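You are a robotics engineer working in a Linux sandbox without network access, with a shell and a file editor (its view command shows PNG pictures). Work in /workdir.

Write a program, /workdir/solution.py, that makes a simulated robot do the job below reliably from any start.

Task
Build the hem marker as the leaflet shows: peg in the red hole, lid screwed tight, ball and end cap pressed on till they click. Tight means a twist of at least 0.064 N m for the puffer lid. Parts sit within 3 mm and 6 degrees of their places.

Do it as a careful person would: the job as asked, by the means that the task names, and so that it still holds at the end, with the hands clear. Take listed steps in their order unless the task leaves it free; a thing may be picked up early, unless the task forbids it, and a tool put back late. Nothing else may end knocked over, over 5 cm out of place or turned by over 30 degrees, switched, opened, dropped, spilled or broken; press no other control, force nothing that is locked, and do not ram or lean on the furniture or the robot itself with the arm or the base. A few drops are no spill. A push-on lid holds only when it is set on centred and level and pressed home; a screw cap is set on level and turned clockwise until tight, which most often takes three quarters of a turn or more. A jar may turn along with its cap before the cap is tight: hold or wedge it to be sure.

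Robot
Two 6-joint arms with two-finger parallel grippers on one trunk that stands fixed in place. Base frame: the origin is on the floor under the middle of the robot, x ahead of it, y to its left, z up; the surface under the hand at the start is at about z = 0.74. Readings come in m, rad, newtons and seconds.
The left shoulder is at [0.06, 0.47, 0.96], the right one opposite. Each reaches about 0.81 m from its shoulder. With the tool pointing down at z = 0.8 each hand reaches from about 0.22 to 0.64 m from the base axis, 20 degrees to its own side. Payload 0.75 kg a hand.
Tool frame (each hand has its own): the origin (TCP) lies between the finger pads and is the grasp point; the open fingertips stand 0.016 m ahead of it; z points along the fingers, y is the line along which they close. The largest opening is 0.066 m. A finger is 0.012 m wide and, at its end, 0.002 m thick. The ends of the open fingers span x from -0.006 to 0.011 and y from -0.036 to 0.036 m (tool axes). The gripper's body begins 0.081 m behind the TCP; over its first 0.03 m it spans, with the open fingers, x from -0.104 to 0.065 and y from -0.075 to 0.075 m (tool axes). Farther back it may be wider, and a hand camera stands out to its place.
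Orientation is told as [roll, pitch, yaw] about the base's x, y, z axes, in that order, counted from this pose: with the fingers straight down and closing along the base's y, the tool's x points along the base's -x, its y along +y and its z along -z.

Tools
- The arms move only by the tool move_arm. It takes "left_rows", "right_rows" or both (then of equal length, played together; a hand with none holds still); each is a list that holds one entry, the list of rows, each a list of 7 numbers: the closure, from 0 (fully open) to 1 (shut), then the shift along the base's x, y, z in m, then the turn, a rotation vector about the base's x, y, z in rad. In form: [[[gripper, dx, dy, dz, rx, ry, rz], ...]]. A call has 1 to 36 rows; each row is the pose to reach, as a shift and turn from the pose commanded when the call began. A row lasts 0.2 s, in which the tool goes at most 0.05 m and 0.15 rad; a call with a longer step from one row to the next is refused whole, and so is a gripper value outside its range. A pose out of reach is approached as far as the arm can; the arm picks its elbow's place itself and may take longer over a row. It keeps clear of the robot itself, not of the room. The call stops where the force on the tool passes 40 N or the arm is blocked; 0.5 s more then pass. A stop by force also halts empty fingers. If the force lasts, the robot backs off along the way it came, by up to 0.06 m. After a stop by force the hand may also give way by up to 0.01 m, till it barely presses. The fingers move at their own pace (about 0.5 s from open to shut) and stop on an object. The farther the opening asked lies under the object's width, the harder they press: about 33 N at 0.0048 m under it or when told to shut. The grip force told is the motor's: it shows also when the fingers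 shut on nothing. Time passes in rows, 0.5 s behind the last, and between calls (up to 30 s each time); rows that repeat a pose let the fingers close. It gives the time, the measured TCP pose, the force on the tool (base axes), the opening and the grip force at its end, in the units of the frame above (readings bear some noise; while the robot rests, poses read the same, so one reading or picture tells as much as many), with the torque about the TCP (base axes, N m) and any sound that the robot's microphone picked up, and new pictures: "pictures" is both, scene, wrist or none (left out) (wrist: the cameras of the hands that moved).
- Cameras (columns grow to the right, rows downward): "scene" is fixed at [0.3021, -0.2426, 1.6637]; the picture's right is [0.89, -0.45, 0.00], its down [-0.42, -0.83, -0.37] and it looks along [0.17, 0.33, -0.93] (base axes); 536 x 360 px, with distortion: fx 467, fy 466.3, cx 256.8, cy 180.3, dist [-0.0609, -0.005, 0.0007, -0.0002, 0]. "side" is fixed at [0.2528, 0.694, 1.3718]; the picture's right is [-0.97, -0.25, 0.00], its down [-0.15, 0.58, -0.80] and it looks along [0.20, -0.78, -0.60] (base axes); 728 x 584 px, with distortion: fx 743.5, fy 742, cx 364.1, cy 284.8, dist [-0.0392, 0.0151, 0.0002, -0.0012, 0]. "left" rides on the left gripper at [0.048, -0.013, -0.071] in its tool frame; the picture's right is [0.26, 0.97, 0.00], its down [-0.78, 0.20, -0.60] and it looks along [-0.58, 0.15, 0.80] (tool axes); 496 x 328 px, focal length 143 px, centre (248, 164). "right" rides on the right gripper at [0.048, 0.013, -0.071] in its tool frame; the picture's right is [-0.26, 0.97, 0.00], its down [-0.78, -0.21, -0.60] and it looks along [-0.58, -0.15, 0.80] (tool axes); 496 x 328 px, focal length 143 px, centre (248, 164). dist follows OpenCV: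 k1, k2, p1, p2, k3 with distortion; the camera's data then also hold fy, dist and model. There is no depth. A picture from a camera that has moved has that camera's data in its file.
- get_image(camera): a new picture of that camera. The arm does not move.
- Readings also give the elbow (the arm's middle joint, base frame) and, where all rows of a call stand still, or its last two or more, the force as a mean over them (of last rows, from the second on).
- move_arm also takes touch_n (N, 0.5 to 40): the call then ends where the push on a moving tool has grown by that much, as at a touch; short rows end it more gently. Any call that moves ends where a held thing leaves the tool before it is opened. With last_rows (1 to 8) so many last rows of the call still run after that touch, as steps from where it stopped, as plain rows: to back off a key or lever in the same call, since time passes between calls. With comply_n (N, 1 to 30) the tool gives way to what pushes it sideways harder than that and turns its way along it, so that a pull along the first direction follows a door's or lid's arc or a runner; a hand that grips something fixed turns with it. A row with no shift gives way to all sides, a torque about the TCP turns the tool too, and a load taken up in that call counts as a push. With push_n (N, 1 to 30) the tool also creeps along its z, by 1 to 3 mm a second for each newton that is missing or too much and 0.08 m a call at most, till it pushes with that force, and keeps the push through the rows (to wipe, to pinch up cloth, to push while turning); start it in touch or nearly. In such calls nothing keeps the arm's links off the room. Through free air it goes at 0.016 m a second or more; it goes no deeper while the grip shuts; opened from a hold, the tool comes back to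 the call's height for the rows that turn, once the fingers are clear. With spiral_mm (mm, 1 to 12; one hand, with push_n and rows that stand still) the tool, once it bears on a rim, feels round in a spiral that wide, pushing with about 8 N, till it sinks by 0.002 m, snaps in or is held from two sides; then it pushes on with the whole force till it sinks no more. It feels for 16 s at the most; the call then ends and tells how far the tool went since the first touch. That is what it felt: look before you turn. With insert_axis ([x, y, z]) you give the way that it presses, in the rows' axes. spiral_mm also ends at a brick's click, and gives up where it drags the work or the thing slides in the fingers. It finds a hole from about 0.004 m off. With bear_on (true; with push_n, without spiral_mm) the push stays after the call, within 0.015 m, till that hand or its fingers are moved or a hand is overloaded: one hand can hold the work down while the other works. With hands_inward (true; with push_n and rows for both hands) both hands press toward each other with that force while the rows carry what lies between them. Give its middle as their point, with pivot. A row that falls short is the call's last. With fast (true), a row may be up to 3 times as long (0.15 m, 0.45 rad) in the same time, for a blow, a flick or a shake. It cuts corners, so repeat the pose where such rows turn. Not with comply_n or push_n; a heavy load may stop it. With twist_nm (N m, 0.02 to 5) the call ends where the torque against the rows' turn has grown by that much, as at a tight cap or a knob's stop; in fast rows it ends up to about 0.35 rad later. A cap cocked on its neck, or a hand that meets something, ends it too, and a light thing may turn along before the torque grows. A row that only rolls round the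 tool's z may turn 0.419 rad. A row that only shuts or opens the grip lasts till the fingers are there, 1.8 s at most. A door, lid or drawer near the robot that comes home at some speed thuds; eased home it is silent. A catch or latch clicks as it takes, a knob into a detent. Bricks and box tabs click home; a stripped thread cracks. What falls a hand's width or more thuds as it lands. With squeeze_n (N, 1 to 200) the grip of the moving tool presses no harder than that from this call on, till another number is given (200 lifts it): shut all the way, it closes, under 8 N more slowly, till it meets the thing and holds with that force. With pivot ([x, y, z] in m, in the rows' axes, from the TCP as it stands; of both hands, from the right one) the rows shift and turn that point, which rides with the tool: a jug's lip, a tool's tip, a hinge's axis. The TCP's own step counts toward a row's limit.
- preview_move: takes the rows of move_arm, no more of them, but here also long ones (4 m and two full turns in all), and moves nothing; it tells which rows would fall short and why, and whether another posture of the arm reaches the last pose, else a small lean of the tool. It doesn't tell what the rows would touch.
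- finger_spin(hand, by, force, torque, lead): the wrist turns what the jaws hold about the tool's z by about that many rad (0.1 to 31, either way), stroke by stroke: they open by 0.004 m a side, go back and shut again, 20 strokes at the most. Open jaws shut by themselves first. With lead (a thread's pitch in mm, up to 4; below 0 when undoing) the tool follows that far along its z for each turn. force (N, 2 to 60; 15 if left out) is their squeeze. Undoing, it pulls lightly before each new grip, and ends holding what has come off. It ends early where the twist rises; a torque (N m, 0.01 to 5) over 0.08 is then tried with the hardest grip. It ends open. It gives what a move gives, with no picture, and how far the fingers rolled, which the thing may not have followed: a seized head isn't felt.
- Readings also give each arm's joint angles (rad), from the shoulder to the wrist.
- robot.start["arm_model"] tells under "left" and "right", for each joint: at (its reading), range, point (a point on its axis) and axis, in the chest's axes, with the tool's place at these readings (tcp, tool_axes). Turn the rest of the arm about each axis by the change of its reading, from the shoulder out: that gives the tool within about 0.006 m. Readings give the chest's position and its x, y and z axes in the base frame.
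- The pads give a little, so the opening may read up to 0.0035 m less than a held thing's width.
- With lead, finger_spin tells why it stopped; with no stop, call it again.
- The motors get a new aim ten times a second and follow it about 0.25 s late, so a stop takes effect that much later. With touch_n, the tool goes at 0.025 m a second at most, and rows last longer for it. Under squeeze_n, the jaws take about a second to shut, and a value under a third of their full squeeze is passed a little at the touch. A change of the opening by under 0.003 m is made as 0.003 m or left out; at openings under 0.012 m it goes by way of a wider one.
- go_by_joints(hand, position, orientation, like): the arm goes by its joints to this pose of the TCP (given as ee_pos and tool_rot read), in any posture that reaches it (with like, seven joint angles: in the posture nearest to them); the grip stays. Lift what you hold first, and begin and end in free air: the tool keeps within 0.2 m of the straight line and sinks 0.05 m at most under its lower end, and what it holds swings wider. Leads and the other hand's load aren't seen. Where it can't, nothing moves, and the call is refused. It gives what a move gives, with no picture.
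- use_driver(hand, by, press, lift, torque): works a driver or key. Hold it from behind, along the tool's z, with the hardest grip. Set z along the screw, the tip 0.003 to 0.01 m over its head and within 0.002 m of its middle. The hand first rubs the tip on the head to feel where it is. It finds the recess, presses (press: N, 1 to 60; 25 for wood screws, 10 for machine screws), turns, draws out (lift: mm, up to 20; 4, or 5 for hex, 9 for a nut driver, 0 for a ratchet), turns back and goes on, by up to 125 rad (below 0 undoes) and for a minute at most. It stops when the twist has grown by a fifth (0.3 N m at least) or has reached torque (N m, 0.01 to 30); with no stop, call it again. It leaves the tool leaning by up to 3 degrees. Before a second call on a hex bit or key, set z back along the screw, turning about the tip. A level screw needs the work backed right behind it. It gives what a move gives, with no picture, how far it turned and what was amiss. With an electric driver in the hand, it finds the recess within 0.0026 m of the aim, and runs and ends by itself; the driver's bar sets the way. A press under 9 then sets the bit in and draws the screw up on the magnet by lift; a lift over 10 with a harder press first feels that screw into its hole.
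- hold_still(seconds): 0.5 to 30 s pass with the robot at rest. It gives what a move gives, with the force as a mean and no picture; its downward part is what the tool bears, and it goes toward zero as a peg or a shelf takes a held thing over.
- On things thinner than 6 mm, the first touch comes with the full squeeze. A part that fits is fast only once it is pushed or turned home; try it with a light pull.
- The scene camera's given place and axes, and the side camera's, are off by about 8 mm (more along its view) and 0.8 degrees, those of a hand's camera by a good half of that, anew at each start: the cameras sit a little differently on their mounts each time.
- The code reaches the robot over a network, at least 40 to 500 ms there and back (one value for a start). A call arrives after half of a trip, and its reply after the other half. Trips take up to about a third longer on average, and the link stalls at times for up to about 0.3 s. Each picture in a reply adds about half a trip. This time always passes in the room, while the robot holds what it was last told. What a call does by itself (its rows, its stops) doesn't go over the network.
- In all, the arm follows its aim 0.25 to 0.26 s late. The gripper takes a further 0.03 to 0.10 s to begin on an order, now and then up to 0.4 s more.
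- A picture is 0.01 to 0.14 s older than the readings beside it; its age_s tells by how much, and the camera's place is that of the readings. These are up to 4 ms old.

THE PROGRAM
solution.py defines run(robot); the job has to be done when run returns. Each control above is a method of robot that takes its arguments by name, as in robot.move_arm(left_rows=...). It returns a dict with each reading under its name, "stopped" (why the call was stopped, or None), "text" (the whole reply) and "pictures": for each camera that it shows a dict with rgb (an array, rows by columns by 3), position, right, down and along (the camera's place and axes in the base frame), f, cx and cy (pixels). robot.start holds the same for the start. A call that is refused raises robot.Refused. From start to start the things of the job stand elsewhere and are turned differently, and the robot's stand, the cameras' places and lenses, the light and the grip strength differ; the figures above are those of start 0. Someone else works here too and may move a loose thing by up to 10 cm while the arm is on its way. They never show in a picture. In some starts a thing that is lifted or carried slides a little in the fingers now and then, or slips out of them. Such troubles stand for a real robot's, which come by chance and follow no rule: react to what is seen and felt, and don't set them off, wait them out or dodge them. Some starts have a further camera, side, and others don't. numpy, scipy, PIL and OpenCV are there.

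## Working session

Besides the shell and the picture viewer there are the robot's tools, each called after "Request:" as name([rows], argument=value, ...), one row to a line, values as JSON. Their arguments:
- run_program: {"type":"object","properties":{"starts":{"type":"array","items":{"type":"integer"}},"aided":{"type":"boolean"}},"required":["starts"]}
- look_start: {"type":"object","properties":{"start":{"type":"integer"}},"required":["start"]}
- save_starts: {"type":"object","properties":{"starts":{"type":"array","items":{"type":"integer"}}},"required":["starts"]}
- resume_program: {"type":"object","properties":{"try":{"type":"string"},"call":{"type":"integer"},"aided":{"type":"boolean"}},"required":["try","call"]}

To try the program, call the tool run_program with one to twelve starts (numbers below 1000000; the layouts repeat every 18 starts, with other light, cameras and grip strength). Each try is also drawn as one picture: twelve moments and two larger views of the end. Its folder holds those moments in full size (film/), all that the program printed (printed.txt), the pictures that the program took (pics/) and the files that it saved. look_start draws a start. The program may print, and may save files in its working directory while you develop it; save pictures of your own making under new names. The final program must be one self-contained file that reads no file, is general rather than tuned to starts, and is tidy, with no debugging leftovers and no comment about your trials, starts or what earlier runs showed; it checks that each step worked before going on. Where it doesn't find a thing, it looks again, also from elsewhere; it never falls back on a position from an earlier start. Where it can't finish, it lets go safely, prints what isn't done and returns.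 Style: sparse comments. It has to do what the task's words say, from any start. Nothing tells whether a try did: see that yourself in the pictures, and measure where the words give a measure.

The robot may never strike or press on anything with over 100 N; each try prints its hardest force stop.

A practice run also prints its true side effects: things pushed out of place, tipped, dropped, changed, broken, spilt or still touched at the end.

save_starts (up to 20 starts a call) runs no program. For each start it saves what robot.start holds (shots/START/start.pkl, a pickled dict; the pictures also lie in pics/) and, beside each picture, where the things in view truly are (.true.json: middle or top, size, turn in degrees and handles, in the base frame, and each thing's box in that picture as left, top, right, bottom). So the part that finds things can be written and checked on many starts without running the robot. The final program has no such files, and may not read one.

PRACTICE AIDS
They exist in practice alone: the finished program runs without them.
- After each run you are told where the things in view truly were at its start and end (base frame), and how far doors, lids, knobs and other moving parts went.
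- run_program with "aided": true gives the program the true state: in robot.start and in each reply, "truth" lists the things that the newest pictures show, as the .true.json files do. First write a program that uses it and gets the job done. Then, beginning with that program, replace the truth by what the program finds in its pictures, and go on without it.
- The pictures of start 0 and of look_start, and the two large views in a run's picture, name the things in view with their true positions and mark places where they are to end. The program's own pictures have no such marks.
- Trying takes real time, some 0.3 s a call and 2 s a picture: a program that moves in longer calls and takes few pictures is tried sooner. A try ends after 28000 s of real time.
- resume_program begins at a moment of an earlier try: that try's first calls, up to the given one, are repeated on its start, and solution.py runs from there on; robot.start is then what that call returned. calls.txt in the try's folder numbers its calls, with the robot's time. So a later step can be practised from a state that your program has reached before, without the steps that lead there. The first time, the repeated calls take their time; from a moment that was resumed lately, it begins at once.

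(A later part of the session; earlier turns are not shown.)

```bash
cd /workdir; cat src/h_workshop.py
```

```text
# ---------------------------------------------------------------- moving and looking

class Workshop:
    """The robot with what it believes of the things on the table."""

    def __init__(self, robot):
        self.robot, self.belief, start = robot, Belief(), robot.start
        self.arms = [Arm(self.belief, start, side) for side in ('left', 'right')]
        self.cameras = {arm.side: arm.camera for arm in self.arms}
        self.cameras['scene'] = Camera(self.belief, camera_pose(start['pictures']['scene']), 9, 0.7)
        self.lenses = start['pictures']
        self.parts = {name: Part(self.belief, name, kind) for name, kind in make_kinds().items()}
        self.ground, self.views, self.rng = None, [], np.random.default_rng(0)

    def other(self, arm):
        return self.arms[arm is self.arms[0]]

    def room(self, arm=None, without=()):
        """The surroundings of an arm; with none given, the table and its things alone."""
        bulks = [(part.kind.bulk, part.world()) for part in self.parts.values()
                 if part.placed() and not any(map(part.rides_on, [*without, *(a.hand for a in self.arms)]))]
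        return Room(self.ground, bulks + (self.other(arm).bulks() if arm else []))

    def note(self, reply, driven, free=True):
        for arm in self.arms:
            arm.note(reply, arm is driven, free or arm is not driven)
        if driven.held and any(sound in reply['text'] for sound in ('click', 'snap')):
            driven.held.clicked = True
        return reply

    def play(self, arm, aims, rest=1, free=True, **options):
        """Sends aims as rows, in as many calls as it takes, unless one is stopped."""
        path = [arm.aim]
        for aim in aims:
            steps = 1
            while arm.stride(np.linspace(path[-1], aim, steps + 1)).max() > 1:
                steps += 1
            path += list(np.linspace(path[-1], aim, steps + 1)[1:])
        path = path[1:] + path[-1:] * rest
        while True:
            rows = np.array([offset(arm.kinematics.tool(arm.aim), T) for T in arm.kinematics.tool(path[:36])])
            rows = rows[np.maximum.accumulate(norm(rows[:, 3:])) < 2.2]
            order = {arm.side + '_rows': [[[float(arm.closure), *row] for row in rows.tolist()]]}
            reply = self.robot.move_arm(**order, **options)
            if 'out of reach' in reply['text']:
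                reply = {**reply, 'stopped': reply['stopped'] or 'out of reach'}
            arm.aim, path = path[len(rows) - 1], path[len(rows):]
            self.note(reply, arm, free)
            if arm.held and arm.width < arm.grasp.width / 2:
                self.lose(arm)
            if reply['stopped'] or not path:
                return reply

    def let_go(self, arm):
        part, arm.held = arm.held, None
        part.attach(None)

    def lose(self, arm):
        part = arm.held
        self.let_go(arm)
        part.known, part.sure, part.lying = False, False, None
        raise Trouble(f'the {part.name} slipped out of the fingers')

    def anchor(self, arm, aim):
        """Sets the aim outright: rows only shift it, and a stop leaves it unknown."""
        like = np.zeros(7)
        like[JOINTS] = arm.kinematics.sign * (aim - arm.kinematics.zero)
        reply = self.robot.go_by_joints(hand=arm.side, like=like.tolist(), **told_pose(arm.kinematics.tool(aim)))
        arm.aim, arm.adrift = aim, False
        self.note(reply, arm, False)

    def follow(self, arm, path, **options):
        if arm.adrift:
            self.relax(arm)
        reply = self.play(arm, arm.aims_along(path), **options)
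        if reply['stopped'] and options.get('free', True):
            raise Trouble(f'the {arm.side} arm was stopped: {reply["stopped"]}')
        return reply

    def travel(self, arm, T, width=None, pace=0.75):
        """Goes to a pose by a free way; if there is none, later choices shun that pose."""
        if width is not None:
            if width < arm.width - 15 * MM:
                self.grip(arm, width)
            arm.closure = np.clip(1 - width / FULL_WIDTH, 0, 1)
        goal, reach = arm.hand.solve(T)
        stops = self.room(arm).route(arm, goal, max(arm.width, width or 0)) if reach < 0.595 and arm.allows(goal) else None
        if stops is None:
            arm.shunned.append(goal)
            raise Trouble(f'no free way for the {arm.side} arm')
        self.follow(arm, np.vstack([arm.eased(pair, pace) for pair in zip(stops, stops[1:])]))

    def glide(self, arm, T, pace=0.15, **options):
        """Goes to a pose in a straight line."""
        line = np.vstack([arm.hand.angles, arm.hand.follow([blend(arm.hand.T, T, t) for t in np.linspace(0, 1, 7)[1:]])])
        if np.abs(np.diff(line, axis=0)).max() > 0.7 or not arm.allows(line[1:]):
            arm.shunned.append(line[-1])
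            raise Trouble(f'no straight way for the {arm.side} arm')
        return self.follow(arm, arm.eased(line, pace), **options)

    def grip(self, arm, width, rest=3, **options):
        arm.closure = np.clip(1 - width / FULL_WIDTH, 0, 1)
        return self.play(arm, arm.aim[None], rest, False, **options)

    def relax(self, arm):
        aim = arm.hand.q + arm.band(arm.hand.q).mean(0)
        if arm.adrift:
            with suppress(self.robot.Refused):
                return self.anchor(arm, aim)
        self.play(arm, [aim], free=False)

    def lean(self, arm, aim):
        return self.play(arm, arm.eased([arm.aim, aim], 0.2), 3, False)

    def park(self, arm):
        if norm(offset(arm.hand.T, arm.home)[:3]) > 0.05 and not arm.held:
            self.travel(arm, arm.home)

    def bodies(self, camera):
        found = [Body(part.kind.shape, part, fitted=bool(part.kind.grasps)) for part in self.parts.values() if part.placed()]
        return found + [body for arm in self.arms for body in arm.screens(arm.camera is camera)]

    def view(self, name):
        table = self.ground.GRID[self.ground.green][::7] if self.ground else Ground.GRID[95:140:2, 175:275:2].reshape(-1, 3)
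        camera = self.cameras[name]
        return View(self.robot.get_image(camera=name)['pictures'][name], camera, self.bodies(camera), table)

    def look(self, *names):
        """Corrects the belief by new pictures, and searches them for what is not where it was."""
        for part in self.parts.values():
            if part.seat:
                part.rattle(0.7)
        self.views = [self.view(name) for name in names]
        memory = self.belief.memory()
        self.refit()
        lost = [part for part in self.loose()
                if part.known and self.seen(part)[0] < 0.55 and self.seen(part)[1] > part.kind.bulk.radius * 600]
        if lost:
            self.belief.recall(memory)
            for part in lost:
                part.known = False
            self.refit()
        self.find_missing()
        self.confirm()

    def confirm(self):
        for part in self.loose():
            quality, length = self.seen(part)
            part.sure |= part.known and quality > 0.75 and length > 30

    def verify(self, part, play, *cameras):
        """Looks at a part and, unless it fits well, searches a wider play for it; returns how well it fits."""
        before = self.belief.memory()
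        self.look(*cameras)

        def search():
            self.belief.recall(before)
            tried = []
            for part.T in part.T @ part.kind.swings:
                tried.append((hunt(self.views, part, play, 2000 // len(part.kind.swings) + 200), part.T))
            part.T = max(tried, key=lambda one: one[0])[1]
            part.loosen(play / 5)

        return self.improve(part, search)

    def reconsider(self, part):
        """Unless a loose part fits the last pictures well, tries whether it lies in another way."""
        def search():
            part.lying = None
            self.find(part)

        self.improve(part, search)
        self.confirm()

    def improve(self, part, search):
        match, memory, outlines = self.match(part), self.belief.memory(), self.outlines
        if match < 0.8:
            search()
            self.refit()
            if self.match(part) < match + 0.1:
                self.belief.recall(memory)
                self.outlines = outlines
                self.assume(part, part.known)
        return self.seen(part)[0]

    def loose(self):
        return [self.parts[name] for name in SEARCH_ORDER if not self.parts[name].parent]

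    def refit(self):
        for view in self.views:
            view.bodies = self.bodies(view.camera)
        self.outlines = self.belief.fit(self.views)

    def seen(self, part):
        """How well a part's outlines met the last pictures, and how long they are."""
        mine = [outline for outline in self.outlines if outline.body.node is part]
        weights = np.array([outline.weight.sum() for outline in mine])
        return (weights @ [outline.quality() for outline in mine] / weights.sum(), weights.sum()) if mine else (0.0, 0.0)

    def match(self, part):
        """How well its outlines met the last pictures, less for patches of its colour that it leaves unexplained."""
        spill, area = 0.0, 1.0
        for view in self.views:
            own = view.covered([body for body in view.bodies if body.node is part])
            near = distance_transform_edt(1 - own) < 0.25 * np.sqrt(own.sum())
            spill, area = spill + (view.like(part.kind.colour) * view.unexplained())[near].sum(), area + own.sum()
        return self.seen(part)[0] - min(2 * spill / area, 0.2)

    # ---- finding things

    def survey(self):
        for arm in self.arms:
            self.anchor(arm, arm.kinematics.solve(arm.home)[0])
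        self.views = [self.view('scene')]
        self.ground = Ground(self.views[0])
        self.find_leaflet(self.views[0])
        self.find_missing()
        for arm in self.arms:
            for k, T in enumerate(self.lookouts(arm)[:2]):
                self.travel(arm, T)
                if k == 0:
                    self.calibrate(arm)
                self.look(arm.side)
            self.park(arm)
        self.overview()
        self.ground = Ground(self.views[0])
        self.find_leaflet(self.views[0])
        self.locate(self.parts['rule'])
        self.parts['rest'].put(self.parts['rule'].world() @ at(0, 20, 95) @ about(0, np.pi / 2))
        self.parts['rest'].known = True

    def overview(self):
        """Looks from above with the free hands out of the way, and searches anew for what is in doubt."""
        for arm in self.arms:
            self.park(arm)
        for part in self.loose():
            part.known &= part.sure
        self.look('scene')

    def locate(self, part):
        """Looks from the hands for a part that the overview did not show."""
        for arm in self.arms:
            for T in self.lookouts(arm):
                if part.known or arm.held:
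                    break
                if self.room().clearance(arm, arm.hand.solve(T[None])[0], FULL_WIDTH) > 0.01:
                    with suppress(Trouble):
                        self.park(self.other(arm))
                        self.travel(arm, T, FULL_WIDTH)
                        self.look(arm.side)
        if not part.known:
            raise Trouble(f'the {part.name} is not to be seen')

    @staticmethod
    def lookouts(arm):
        side = np.sign(arm.home[1, 3])
        return [frame((x, y * side, z), turn(EZ * yaw * side) @ turn(-EY * lean) @ DOWN) for x, y, z, yaw, lean in (
            (0.36, 0.17, 0.93, -0.3, 0.0), (0.47, 0.24, 0.9, -1.5, 0.3),
            (0.42, 0.1, 0.9, 0.5, 0.1), (0.42, 0.12, 0.9, -2.2, -0.3))]

    def calibrate(self, arm):
        """Finds how the hand's camera sits from how it shows the fingers."""
        views = []
        for width in (20 * MM, 42 * MM, FULL_WIDTH):
            self.grip(arm, width, 4)
            views.append(self.view(arm.side))
            views[-1].bodies = [Body(shape, arm.hand, T, grow=0) for side, (bulk, T) in zip((1, -1), arm.fingers())
                                for shape in (bulk.shape, screw_holes(side))]
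        axes = arm.hand.T[:3, :3]
        hunt(views, arm.camera, arm.camera.play((10, 10, 15), 0, axes), 4000)
        for view in views:
            view.bodies[0].fitted = view.bodies[2].fitted = False
        hunt(views, arm.camera, arm.camera.play((3, 3, 5), 0, axes), 5000)
        for view in views:
            view.bodies[0].fitted = view.bodies[2].fitted = True
        arm.camera.loosen(arm.camera.play(0.5, 0.25), afresh=True)
        holes = [outline.quality() for outline in self.belief.fit(views) if isinstance(outline.shape[0], Mark)]
        arm.camera.loosen(arm.camera.play((0.3, 0.3, 0.4 if sum(holes) > 3.5 else 3), 0.05, arm.camera.world()[:3, :3]))

    def find_leaflet(self, view):
        leaflet, ground = self.parts['leaflet'], self.ground
        x, y = ground.GRID[..., 0], ground.GRID[..., 1]
        paper = ground.seen(view, view.like('white')) > 0.5
        paper &= (x > x[ground.top].min() + 0.18) & (y > y[ground.top].min()) & (y < y[ground.top].max() - 0.01)
        paper = cv2.morphologyEx(paper.astype(np.uint8), cv2.MORPH_CLOSE, np.ones((3, 3)))
        _, label, stats, _ = cv2.connectedComponentsWithStats(paper)
        if len(stats) < 2:
            return
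        paper = label == 1 + np.argmax(stats[1:, cv2.CC_STAT_AREA])
        edge = x[np.argmax(paper.sum(1) * ground.CELL > 0.2), 0]
        ends = np.percentile(y[paper & (np.abs(x - edge - 0.012) < 0.01)], (1, 99))
        leaflet.put(frame((edge, ends.mean(), TABLE)))
        leaflet.known, bodies = True, view.bodies
        view.bodies = [Body(leaflet.kind.shape, leaflet)] + [body for body in bodies if body.node is not leaflet]
        hunt([view], leaflet, leaflet.play((15, 30, 0), (0, 0, 3)))
        view.bodies[0].fitted = False

    def find_missing(self):
        found = [part for part in self.loose() if not part.known and self.find(part)]
        if any([self.turn_about(part) for part in self.loose() if part.known and len(part.kind.twins)]) or found:
            self.refit()
        for part in found:
            part.sure |= self.views[0].camera is self.cameras['scene'] and self.seen(part)[0] > 0.6

    def details(self, part, T):
        """How plainly the part's coloured details show where a pose puts them."""
        outlines = [Outline(view, part.kind.details, T) for view in self.views]
        return sum(outline.slide(4) * ramp(outline.weight.sum(), 0, 10) for outline in outlines)

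    def turn_about(self, part):
        """Takes a twin pose if the details show there rather than where they should."""
        if part.proof > 1.5:
            return False
        own, *twins = [self.details(part, T) for T in (part.T, *part.T @ part.kind.twins)]
        part.proof += own - max(twins)
        if part.proof > -0.15:
            return False
        part.T, part.proof = part.T @ part.kind.twins[np.argmax(twins)], -part.proof
        part.loosen(part.sliding(6, 3), afresh=True)
        return True

    def guesses(self, view, kind, rest):
        """Poses on the table at which a part's outline fits patches of its colour, with how well."""
        middle, eye, found = apply(rest, kind.weight_centre), view.camera.world()[:3, 3], []
        size = (sum(getattr(piece, 'volume', 0) for piece in kind.shape) ** (1 / 3)) / self.ground.CELL
        top = self.ground.seen(view, view.like(kind.colour) * view.unexplained(), middle[2] - TABLE) * self.ground.top
        if kind.bulk.radius > 0.08:
            blobs = cv2.GaussianBlur(top, (0, 0), 1.5 * size) * 3
        else:
            blobs = cv2.GaussianBlur(top, (0, 0), 0.4 * size) - 0.6 * cv2.GaussianBlur(top, (0, 0), 1.2 * size)
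        peaks = np.argwhere((blobs == cv2.dilate(blobs, np.ones((7, 7)))) & (blobs > max(0.08, 0.45 * blobs.max())))
        turns = 1 if kind.round and abs(rest[2, 2]) > 0.99 else int(np.clip(kind.bulk.radius / (2.2 * MM), 16, 40))
        for i, j in sorted(peaks, key=lambda peak: -blobs[tuple(peak)])[:3]:
            spot = np.r_[self.ground.GRID[i, j, :2], middle[2]]
            scale = view.f[0] / norm(spot - eye)
            for T in frame(spot) @ about(2, np.arange(turns) * 2 * np.pi / turns) @ shifted(rest, -middle):
                outline = Outline(view, kind.shape, T)
                score = outline.slide(max(3, scale * (6 * MM + 0.2 * kind.bulk.radius)))
                if score > 0.1:
                    uv = view.project(spot) + outline.target[0] - outline.uv[0]
                    ray = view.camera.world()[:3, :3] @ np.r_[(uv - view.c) / view.f, 1]
                    found.append((score, shifted(T, eye + ray * (spot[2] - eye[2]) / ray[2] - spot)))
        return sorted(found, key=lambda guess: -guess[0])

    def trials(self, part, poses):
        """Fits each pose that could lie on the table to the colours; returns the scores and poses."""
        room, kind, tried = self.room(without=[part]), part.kind, []
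        for T in poses:
            middle, beside = apply(T, kind.weight_centre), room.beside(apply(T, kind.skin)).min()
            afloat = self.parts['rest'].known and min(apply(T, kind.bulk.corners)[:, 2].min() - TABLE, beside) > 9 * MM
            clear = room.beside(middle) > 0 and beside > -8 * MM
            if clear and not afloat and self.ground.lookup(self.ground.inset, middle) > 6 * MM:
                part.put(T)
                tried.append((hunt(self.views, part, part.sliding(6, 9) * (1, 1, 0, 0, 0, 1), 300), part.T))
        return tried

    def merit(self, part, T):
        """How well the edges and the details would fit."""
        memory = self.belief.memory()
        self.settle_on(part, T)
        self.refit()
        merit = self.match(part) + (0.5 * self.details(part, part.T) / len(self.views) if len(part.kind.twins) else 0)
        self.belief.recall(memory)
        return merit

    @staticmethod
    def settle_on(part, T):
        part.put(T)
        part.loosen(part.sliding(25, 8), afresh=True)
        if part.name == 'ball' or part.lying is None:
            part.loosen(part.play((0, 0, 1.5 * (part.name == 'rule')), 3, pivot=apply(T, part.kind.weight_centre)))

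    def find(self, part):
        """Searches the last pictures for a loose part: where it was, lying as it lay, or lying in any way."""
        before, tried = part.T, []
        for rests, handicap in ([part.kind.rests[0] if part.lying is None else part.lying], 0), (part.kind.rests, 0.1):
            if part.lying is None or max([score for score, _ in tried] + [0]) < 0.45:
                self.assume(part, False)
                poses = [T for view in self.views for rest in rests
                         for _, T in self.guesses(view, part.kind, rest)[:3 + 2 // len(rests)]]
                self.assume(part, True)
                scored = self.trials(part, poses if handicap else poses + [before])
                tried += [(score - handicap * bool(tried) - 0.25 * (T[2, 2] < -0.7), T) for score, T in scored]
        tried, rivals = sorted(tried, key=lambda one: -one[0]), []
        for score, T in tried:
            if score > max(0.22, tried[0][0] - 0.12) and all(part.kind.apart(T, other) for _, other in rivals):
                rivals.append((score, T))
        if len(rivals) > 1:
            rivals = sorted(rivals[:4], key=lambda one: -one[0] - self.merit(part, one[1]))
        part.T, part.known = before, bool(rivals)
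        if rivals and part.kind.apart(rivals[0][1], before):
            self.settle_on(part, rivals[0][1])
            part.sure, part.proof = False, 0.0
        elif rivals:
            part.loosen(part.sliding(5, 4))
        return part.known

    def assume(self, part, known):
        part.known = known
        for view in self.views:
            view.bodies = self.bodies(view.camera)


SEARCH_ORDER = ('foot', 'rule', 'ball', 'puffer', 'slider', 'lid', 'cartridge', 'cap', 'peg')
```

```bash
cd /workdir; cat src/f_arm.py src/g_planning.py src/d_kinematics.py
```

```text
# ---------------------------------------------------------------- arms

FULL_WIDTH = 66 * MM


class Arm:
    """An arm with its hand and camera. Its joints sag and stick, so the aims lead the wanted angles."""
    SAG = np.array([0, -2.7, -2.5, -6, -6.5, 0]) * 1e-3
    GIVE = np.array([7, 7, 7, 18, 19, 40]) * 1e-3

    def __init__(self, belief, start, side):
        self.side, self.kinematics = side, Kinematics(start, side)
        self.hand = Hand(belief, self.kinematics, self.kinematics.read(start, side))
        mount = inv(read_pose(start, side)) @ camera_pose(start['pictures'][side])
        self.camera = Camera(belief, mount, 4.5, 0.3, self.hand)
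        self.aim, self.width, self.closure = self.hand.q, start[side + '_width'], 0.0
        self.extra, self.run = np.zeros((2, 6)), np.zeros(6)
        self.held = self.grasp = self.source = None
        self.adrift, self.shunned = True, []
        self.home = frame((0.28, 1.04 * self.kinematics.shoulder[1], 1.04), DOWN)

    def band(self, q):
        """The least and the most by which the aim can differ from angles at rest."""
        load = self.kinematics.load(q)
        half = np.array([4.5, 1.5 + 1.5 * abs(load[1]), 7, 2.4, 1.3, 5]) * 1e-3
        return np.sort(self.SAG * load + np.array([-half, half]) + self.extra, axis=0)

    def aims_along(self, path):
        q, aim, aims, self.run = self.hand.q, self.aim, [], np.zeros(6)
        for goal in map(self.hand.reading, path):
            lo, hi = self.band(goal)
            step = (goal - q) * (np.abs(goal - q) > 4e-4)
            aim = np.where(step != 0, goal + np.where(step > 0, hi, lo), np.clip(aim, q + lo, q + hi))
            if not aims:
                aims.append(aim - step)
            q, self.run = q + step, self.run * (self.run * step >= 0) + step
            aims.append(aim)
        return np.array(aims)

    def slope(self, point):
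        return lever(frame(self.hand.T[:3, 3]), point) @ self.kinematics.jacobian(self.hand.angles)

    def lead(self, force, point):
        """By how much the aims must lead for the hand to push with a force at a point."""
        return self.GIVE * (force @ self.slope(point)[:3])

    def sway(self, point):
        """The angles per shift of a point on the hand, sparing the joints that stick most."""
        lo, hi = self.band(self.hand.q)
        J = self.slope(point) * np.r_[1, 1, 1, [0.04] * 3][:, None]
        return np.linalg.solve(J.T @ J + np.diag(2 * (hi - lo)) ** 2, J[:3].T)

    def eased(self, path, pace):
        """Angles for each row along a path, starting and ending gently."""
        path = np.array(path)
        steps = np.linspace(0, len(path) - 1, 25)
        dense = np.array([np.interp(steps, range(len(path)), joint) for joint in path.T]).T
        cost = np.r_[0, np.cumsum(self.stride(dense) + 1e-9)]
        marks = ease(int(1.5 * cost[-1] / pace) + 2) * cost[-1]
        return np.array([np.interp(marks, cost, joint) for joint in dense.T]).T

    def stride(self, angles):
        """The steps between angles as shares of the longest row."""
        T = self.kinematics.tool(angles)
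        turning = np.arccos(np.clip(((T[1:, :3, :3] * T[:-1, :3, :3]).sum((1, 2)) - 1) / 2, -1, 1))
        joints = np.abs(np.diff(angles, axis=0)).max(1)
        return np.max([norm(np.diff(T[:, :3, 3], axis=0)) / 0.048, turning / 0.145, joints / 0.2], axis=0)

    def note(self, reply, driven, free):
        """Takes new readings, and learns from how the joints followed through free air."""
        q = self.kinematics.read(reply, self.side)
        if driven and reply['stopped']:
            self.aim, self.adrift = q, True
        elif driven and free:
            self.adrift |= norm(self.kinematics.jacobian(q)[:3] @ (self.aim - q - self.band(q).mean(0))) > 0.018
            self.extra += 0.2 * np.clip(self.aim - q - self.band(q), -0.008, 0.008) * [self.run < -0.006, self.run > 0.006]
        self.hand.arrive(q, 0.0 if free else 1.0)
        self.width = reply[self.side + '_width']

    def hold(self):
        """The grasp as it turned out."""
        return Grasp(inv(self.held.T), self.grasp.width, self.grasp.point, 0.0, self.grasp.fits, 1.0)

    def fingers(self, width=None):
        return [(FINGERS[side], frame(EY * side * (self.width if width is None else width) / 2)) for side in (1, -1)]

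    def bulks(self, angles=None):
        links = self.hand.links(self.hand.angles if angles is None else angles)
        found = [(PALM, links[6]), (FOREARM, links[2])] + [(bulk, links[6] @ T) for bulk, T in self.fingers()]
        return found + ([(self.held.kind.bulk, links[6] @ self.held.T)] if self.held else [])

    def screens(self, own):
        """The bodies with which it hides things from a camera."""
        links = inv(self.hand.T) @ self.hand.links(self.hand.angles)
        found = [Body(bulk.shape, self.hand, T, False, (1.2 if own else 2.5) * MM) for bulk, T in self.fingers()]
        if not own:
            found += [Body(shape, self.hand, links[k], False, 4 * MM)
                      for shape, k in ((PALM.shape, 6), (FOREARM.shape, 2), (UPPER_ARM, 1))]
        return found

    def allows(self, angles):
        lo, hi = self.kinematics.limits + self.hand.fault[:6]
        return ((angles > lo - 0.02) & (angles < hi + 0.02)).all()

    def strain(self, T, caution=7.0):
        """Angles for tool poses and how awkward they are; infinite where out of reach."""
        angles, reach = self.hand.solve(T)
        q, (lo, hi) = angles - self.hand.fault[:6], self.kinematics.limits
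        spare = np.minimum(q - lo, hi - q).min(-1)
        cost = 2 * ramp(reach, 0.52, 0.578) ** 2 + 2 * ramp(q[..., 4], 0.65, 0.22) ** 2 + ramp(spare, 0.4, 0.05) ** 2
        cost = cost + sum(3 * ramp(norm(angles - blocked), 0.8, 0.3) for blocked in self.shunned)
        risk = np.max([ramp(reach, 0.575, 0.587), ramp(q[..., 4], 0.24, 0.16), ramp(q[..., 4], 1.93, 2.03),
                       ramp(spare, 0.06, 0.02)], axis=0)
        return angles, np.where(risk < 1, cost + caution * risk, np.inf)


def ease(steps):
    t = np.arange(1, steps + 1) / steps
    return t * t * (3 - 2 * t)


# ---------------------------------------------------------------- planning

class Ground:
    """The tables seen from above: where the green top lies, and how high unknown things beside it may stand."""
    CELL, CORNER = 4 * MM, np.array([0.0, -0.9])
    GRID = np.dstack([*(np.mgrid[0:250, 0:450] * CELL + CORNER[:, None, None]), np.full((250, 450), TABLE)])

    def __init__(self, view):
        self.green, self.bare = np.zeros((2,) + self.GRID.shape[:2], bool)
        self.add(view)

    def seen(self, view, image, height=0.0):
        Xc = apply(inv(view.camera.world()), self.GRID + EZ * height)
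        uv = view.pixels(Xc)
        return sample(image, uv) * (view.inside(uv, 2) & (Xc[..., 2] > 0.03))

    def add(self, view):
        def patches(colour):
            mask = (self.seen(view, view.like(colour)) > 0.5).astype(np.uint8)
            return cv2.morphologyEx(mask, cv2.MORPH_OPEN, np.ones((5, 5)))

        _, label, stats, _ = cv2.connectedComponentsWithStats(patches('table') | self.green)
        if len(stats) < 2:
            raise Trouble('the green table is not in view')
        self.green = label == 1 + np.argmax(stats[1:, cv2.CC_STAT_AREA])
        self.bare |= cv2.erode(patches('wood'), np.ones((3, 3))) > 0
        rim = cv2.convexHull(cv2.findNonZero(self.green.astype(np.uint8)))
        self.top = cv2.fillConvexPoly(np.zeros(label.shape, np.uint8), rim, 1) > 0
        self.inset = distance_transform_edt(self.top) * self.CELL
        x, y = self.GRID[..., 0], self.GRID[..., 1]
        unknown = (y < y[self.top].min()) & (x > x[self.top].min() - 0.03) & ~self.bare
        self.height = TABLE - 2.5 * MM + np.clip(3 * distance_transform_edt(unknown) * self.CELL - 0.02, 0, 0.125)
        self.height[(x < 0.2) & (np.abs(y) < 0.7)] = 0.88
        self.height[x > 0.78] = 1.3

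    def cells(self, X):
        return ((X[..., :2] - self.CORNER) / self.CELL + 0.5).astype(int)

    def lookup(self, grid, X):
        cells = self.cells(X)
        return grid.take(np.ravel_multi_index((cells[..., 0], cells[..., 1]), grid.shape, mode='clip'))


class Room:
    """What an arm has to keep clear of."""

    def __init__(self, ground, bulks):
        self.ground, self.bulks = ground, bulks

    def distance(self, X):
        return np.minimum(X[..., 2] - self.ground.lookup(self.ground.height, X), self.beside(X))

    def beside(self, X):
        flat = X.reshape(-1, 3)
        room = np.full(len(flat), 0.05)
        for bulk, T in self.bulks:
            corners = apply(T, bulk.corners)
            lo, hi = corners.min(0) - bulk.pad, corners.max(0) + bulk.pad
            near = np.nonzero((flat[:, 2] < hi[2]) & (flat[:, 2] > lo[2]))[0]
            for k in (1, 0):
                value = flat[near, k]
                near = near[(value > lo[k]) & (value < hi[k])]
            room[near] = np.minimum(room[near], bulk.distance(apply(inv(T), flat[near])))
        return room.reshape(X.shape[:-1])

    def clearance(self, arm, angles, width, load=None):
        """For each set of angles, how far the hand, its load and the forearm stay from everything."""
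        points, margin, out = hand_points(0), HAND_MARGIN, []
        spread = np.r_[np.zeros(len(PALM_SKIN)), np.repeat([0.5, -0.5], len(FINGER_SKIN))]
        if load is not None:
            points, margin, spread = np.vstack([points, load]), *(np.pad(v, (0, len(load))) for v in (margin, spread))
        margin, width = np.r_[margin, np.full(len(FOREARM_SKIN), 0.01)], np.broadcast_to(width, len(angles))
        for k in range(0, len(angles), 200):
            links = arm.hand.links(angles[k:k + 200]).swapaxes(-1, -2)
            local = points + np.multiply.outer(width[k:k + 200], np.outer(spread, EY))
            X = np.hstack([P @ links[:, j, :3, :3] + links[:, j, 3:, :3] for P, j in ((local, 6), (FOREARM_SKIN, 2))])
            out.append((self.distance(X) - margin).min(1))
        return np.concatenate(out + [np.zeros(0)])

    def judge(self, arm, ways, widths, caution):
        """The cost of short ways of the tool (..., poses, 4, 4), by reach and by room; widths are per pose."""
        angles, cost = arm.strain(ways, caution)
        steady = (np.abs(np.diff(angles, axis=-2)) < 1.3).all((-1, -2))
        cost = np.where(steady, (cost.max(-1) + cost[..., 0]) / 2, np.inf)
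        widths, least = np.broadcast_to(widths, angles.shape[:-1]), np.full(cost.shape, np.inf)
        for k in range(ways.shape[-3]):
            alive = np.isfinite(cost) & (least > 0.5 * MM)
            least[alive] = np.minimum(least[alive], self.clearance(arm, angles[alive, k], widths[alive, k]))
        cost = cost + 1.5 * ramp(least, 9 * MM, 3 * MM) ** 2 + caution * ramp(least, 3.3 * MM, 0.5 * MM)
        return np.where(least > 0.5 * MM, cost, np.inf)

    def route(self, arm, goal, width):
        """Sets of angles that lead from where the arm is to the goal in straight, free steps, if there are any."""
        load = apply(arm.held.T, arm.held.kind.skin) if arm.held else None
        ends, rng = np.array([arm.hand.angles, goal]), np.random.default_rng(0)
        tools, room = arm.hand.tool(ends), self.clearance(arm, ends, width, load)
        if room[1] < -3 * MM:
            return None
        drawn, cost = arm.strain(np.array([shifted(T @ at(0, 0, -back), EZ * up * MM) for T in tools
                                           for back, up in ((50, 0), (0, 50), (50, 50), (0, 110), (90, 90))]))
        raised = [end - np.eye(6)[1] * lift for end in ends for lift in (0.12, 0.3, 0.5)]
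        mixed = ends[0] + (ends[1] - ends[0]) * rng.uniform(0, 1, (30, 6))
        mixed += rng.uniform([-0.4, -0.7, 0, 0, 0, 0], [0.4, 0, 0.6, 0, 0.3, 0], (30, 6))
        stops = np.vstack([drawn[cost < 5], raised, mixed, arm.hand.solve(arm.home)[0]])
        lo, hi = arm.kinematics.limits
        stops = stops[((stops > lo + 0.1) & (stops < hi - 0.1)).all(1) & (stops[:, 4] < 1.95)]
        stops = np.vstack([ends, stops[self.clearance(arm, stops, width, load) > 10 * MM]])
        length = norm((stops[:, None] - stops) * (0.55, 0.55, 0.4, 0.2, 0.25, 0.11))
        weight, tried = length + 0.05, set()
        while True:
            total, before = dijkstra(weight, indices=0, return_predecessors=True)
            if np.isinf(total[1]):
                return None
            chain = [1]
            while chain[0]:
                chain.insert(0, before[chain[0]])
            for i, j in [edge for edge in zip(chain, chain[1:]) if edge not in tried]:
                tried |= {(i, j), (j, i)}
                angles = np.linspace(stops[i], stops[j], int(length[i, j] / (10 * MM)) + 3)
                gone = norm(arm.hand.tool(angles)[:, None, :3, 3] - tools[:, :3, 3])
                needed = (room - 2.5 * MM + 0.12 * gone).min(1).clip(max=10 * MM)
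                if (self.clearance(arm, angles, width, load) < needed).any():
                    weight[i, j] = weight[j, i] = np.inf
                    break
            else:
                return stops[chain]


# ---------------------------------------------------------------- kinematics

JOINTS = [0, 1, 3, 4, 5, 6]
JOINT_AXES = (2, 1, 1, 0, 1, 0)
MASSES = ((1, 0.8, (0.2, 0, 0)), (2, 0.73, (0.19, 0, 0)), (4, 0.11, (0.03, 0, 0)), (6, 0.7, (-0.01, 0, -0.1)))
DOWN = np.diag([-1., 1., -1.])
FLANGE = frame(R=np.array([[0., 0, 1], [0, 1, 0], [-1, 0, 0]]))


def read_pose(reply, side):
    roll, pitch, yaw = reply[side + '_tool_rot']
    return frame(reply[side + '_ee_pos'], (about(2, yaw) @ about(1, pitch) @ about(0, roll))[:3, :3] @ DOWN)


def told_pose(T):
    M = T[:3, :3] @ DOWN
    angles = [np.arctan2(M[2, 1], M[2, 2]), np.arctan2(-M[2, 0], np.hypot(*M[2, 1:])), heading(M[:, 0])]
    return {'position': T[:3, 3].tolist(), 'orientation': [float(a) for a in angles]}


class Kinematics:
    """An arm as its motors report it. Angles: azimuth, shoulder, elbow, forearm roll, wrist bend, hand roll."""

    def __init__(self, start, side):
        model, chest = start['arm_model'][side], np.round(start['chest position'], 2)
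        point = np.array(model['point'])[JOINTS] + chest
        tool = frame(np.array(model['tcp']) + chest, np.array(model['tool_axes']).T)
        self.shoulder = point[1]
        self.upper, self.fore, self.hand = np.linalg.norm(np.diff([*point[[1, 2, 4]], tool[:3, 3]], axis=0), axis=1)
        readings = np.array(model['at'])[JOINTS]
        q = self.solve(tool)[0]
        if readings[4] < 0:
            q = self.flipped(q)
        self.sign = np.sign((self.axes(self.links(q)) * np.array(model['axis'])[JOINTS]).sum(1))
        self.zero = wrap(q - self.sign * readings)
        self.limits = np.sort(self.zero + self.sign * np.array(model['range'])[JOINTS].T, axis=0)

    @staticmethod
    def flipped(q):
        return np.r_[q[:3], wrap(q[3] + np.pi), -q[4], wrap(q[5] + np.pi)]

    def links(self, q):
        """The frames of the six links and of the tool."""
        q = np.asarray(q, float)
        T, out = frame(self.shoulder), []
        for k, length in enumerate((0, 0, self.upper, 0, self.fore, 0)):
            T = T @ frame((length, 0, 0)) @ about(JOINT_AXES[k], q[..., k])
            out.append(T)
        return np.stack(out + [T @ frame((self.hand, 0, 0)) @ FLANGE], -3)

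    def tool(self, q):
        return self.links(q)[..., 6, :, :]

    @staticmethod
    def axes(links):
        return links[range(6), :3, JOINT_AXES]

    def jacobian(self, q):
        links = self.links(q)
        axes = self.axes(links)
        return np.vstack([np.cross(axes, links[6, :3, 3] - links[:6, :3, 3]).T, axes.T])

    def solve(self, T):
        """Angles for tool poses, elbow up and wrist bent forward, and the wrist's distance from the shoulder."""
        d = T[..., :3, 3] - self.hand * T[..., :3, 2] - self.shoulder
        a, b, r = self.upper, self.fore, np.linalg.norm(d, axis=-1)
        azimuth = np.arctan2(d[..., 1], d[..., 0])
        shoulder = -np.arcsin(d[..., 2] / r) - np.arccos(np.clip((a * a + r * r - b * b) / (2 * a * r), -1, 1))
        elbow = np.arccos(np.clip((r * r - a * a - b * b) / (2 * a * b), -1, 1))
        M = about(1, -shoulder - elbow) @ about(2, -azimuth) @ T @ FLANGE.T
        return np.stack([azimuth, shoulder, elbow, np.arctan2(M[..., 1, 0], -M[..., 2, 0]),
                         np.arccos(np.clip(M[..., 0, 0], -1, 1)), np.arctan2(M[..., 0, 1], M[..., 0, 2])], -1), r

    def read(self, reply, side):
        """The angles that agree best with the joint readings and the tool pose reading."""
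        q = self.zero + self.sign * np.array(reply[side + '_joint angles'])[JOINTS]
        weight = 1 / np.array([0.12 * MM] * 3 + [0.9e-3] * 3)
        J = self.jacobian(q) * weight[:, None]
        miss = offset(self.tool(q), read_pose(reply, side)) * weight
        return q + np.linalg.solve(J.T @ J + np.eye(6) / 0.6e-3 ** 2, J.T @ miss)

    def load(self, q):
        """Roughly the torques that the arm's weight puts on its joints."""
        links = self.links(q)
        axes, torque = self.axes(links), np.zeros(6)
        for k, mass, centre in MASSES:
            n = min(k + 1, 6)
            torque[:n] += (axes[:n] * np.cross(apply(links[k], centre) - links[:n, :3, 3], -9.81 * mass * EZ)).sum(1)
        return torque
```

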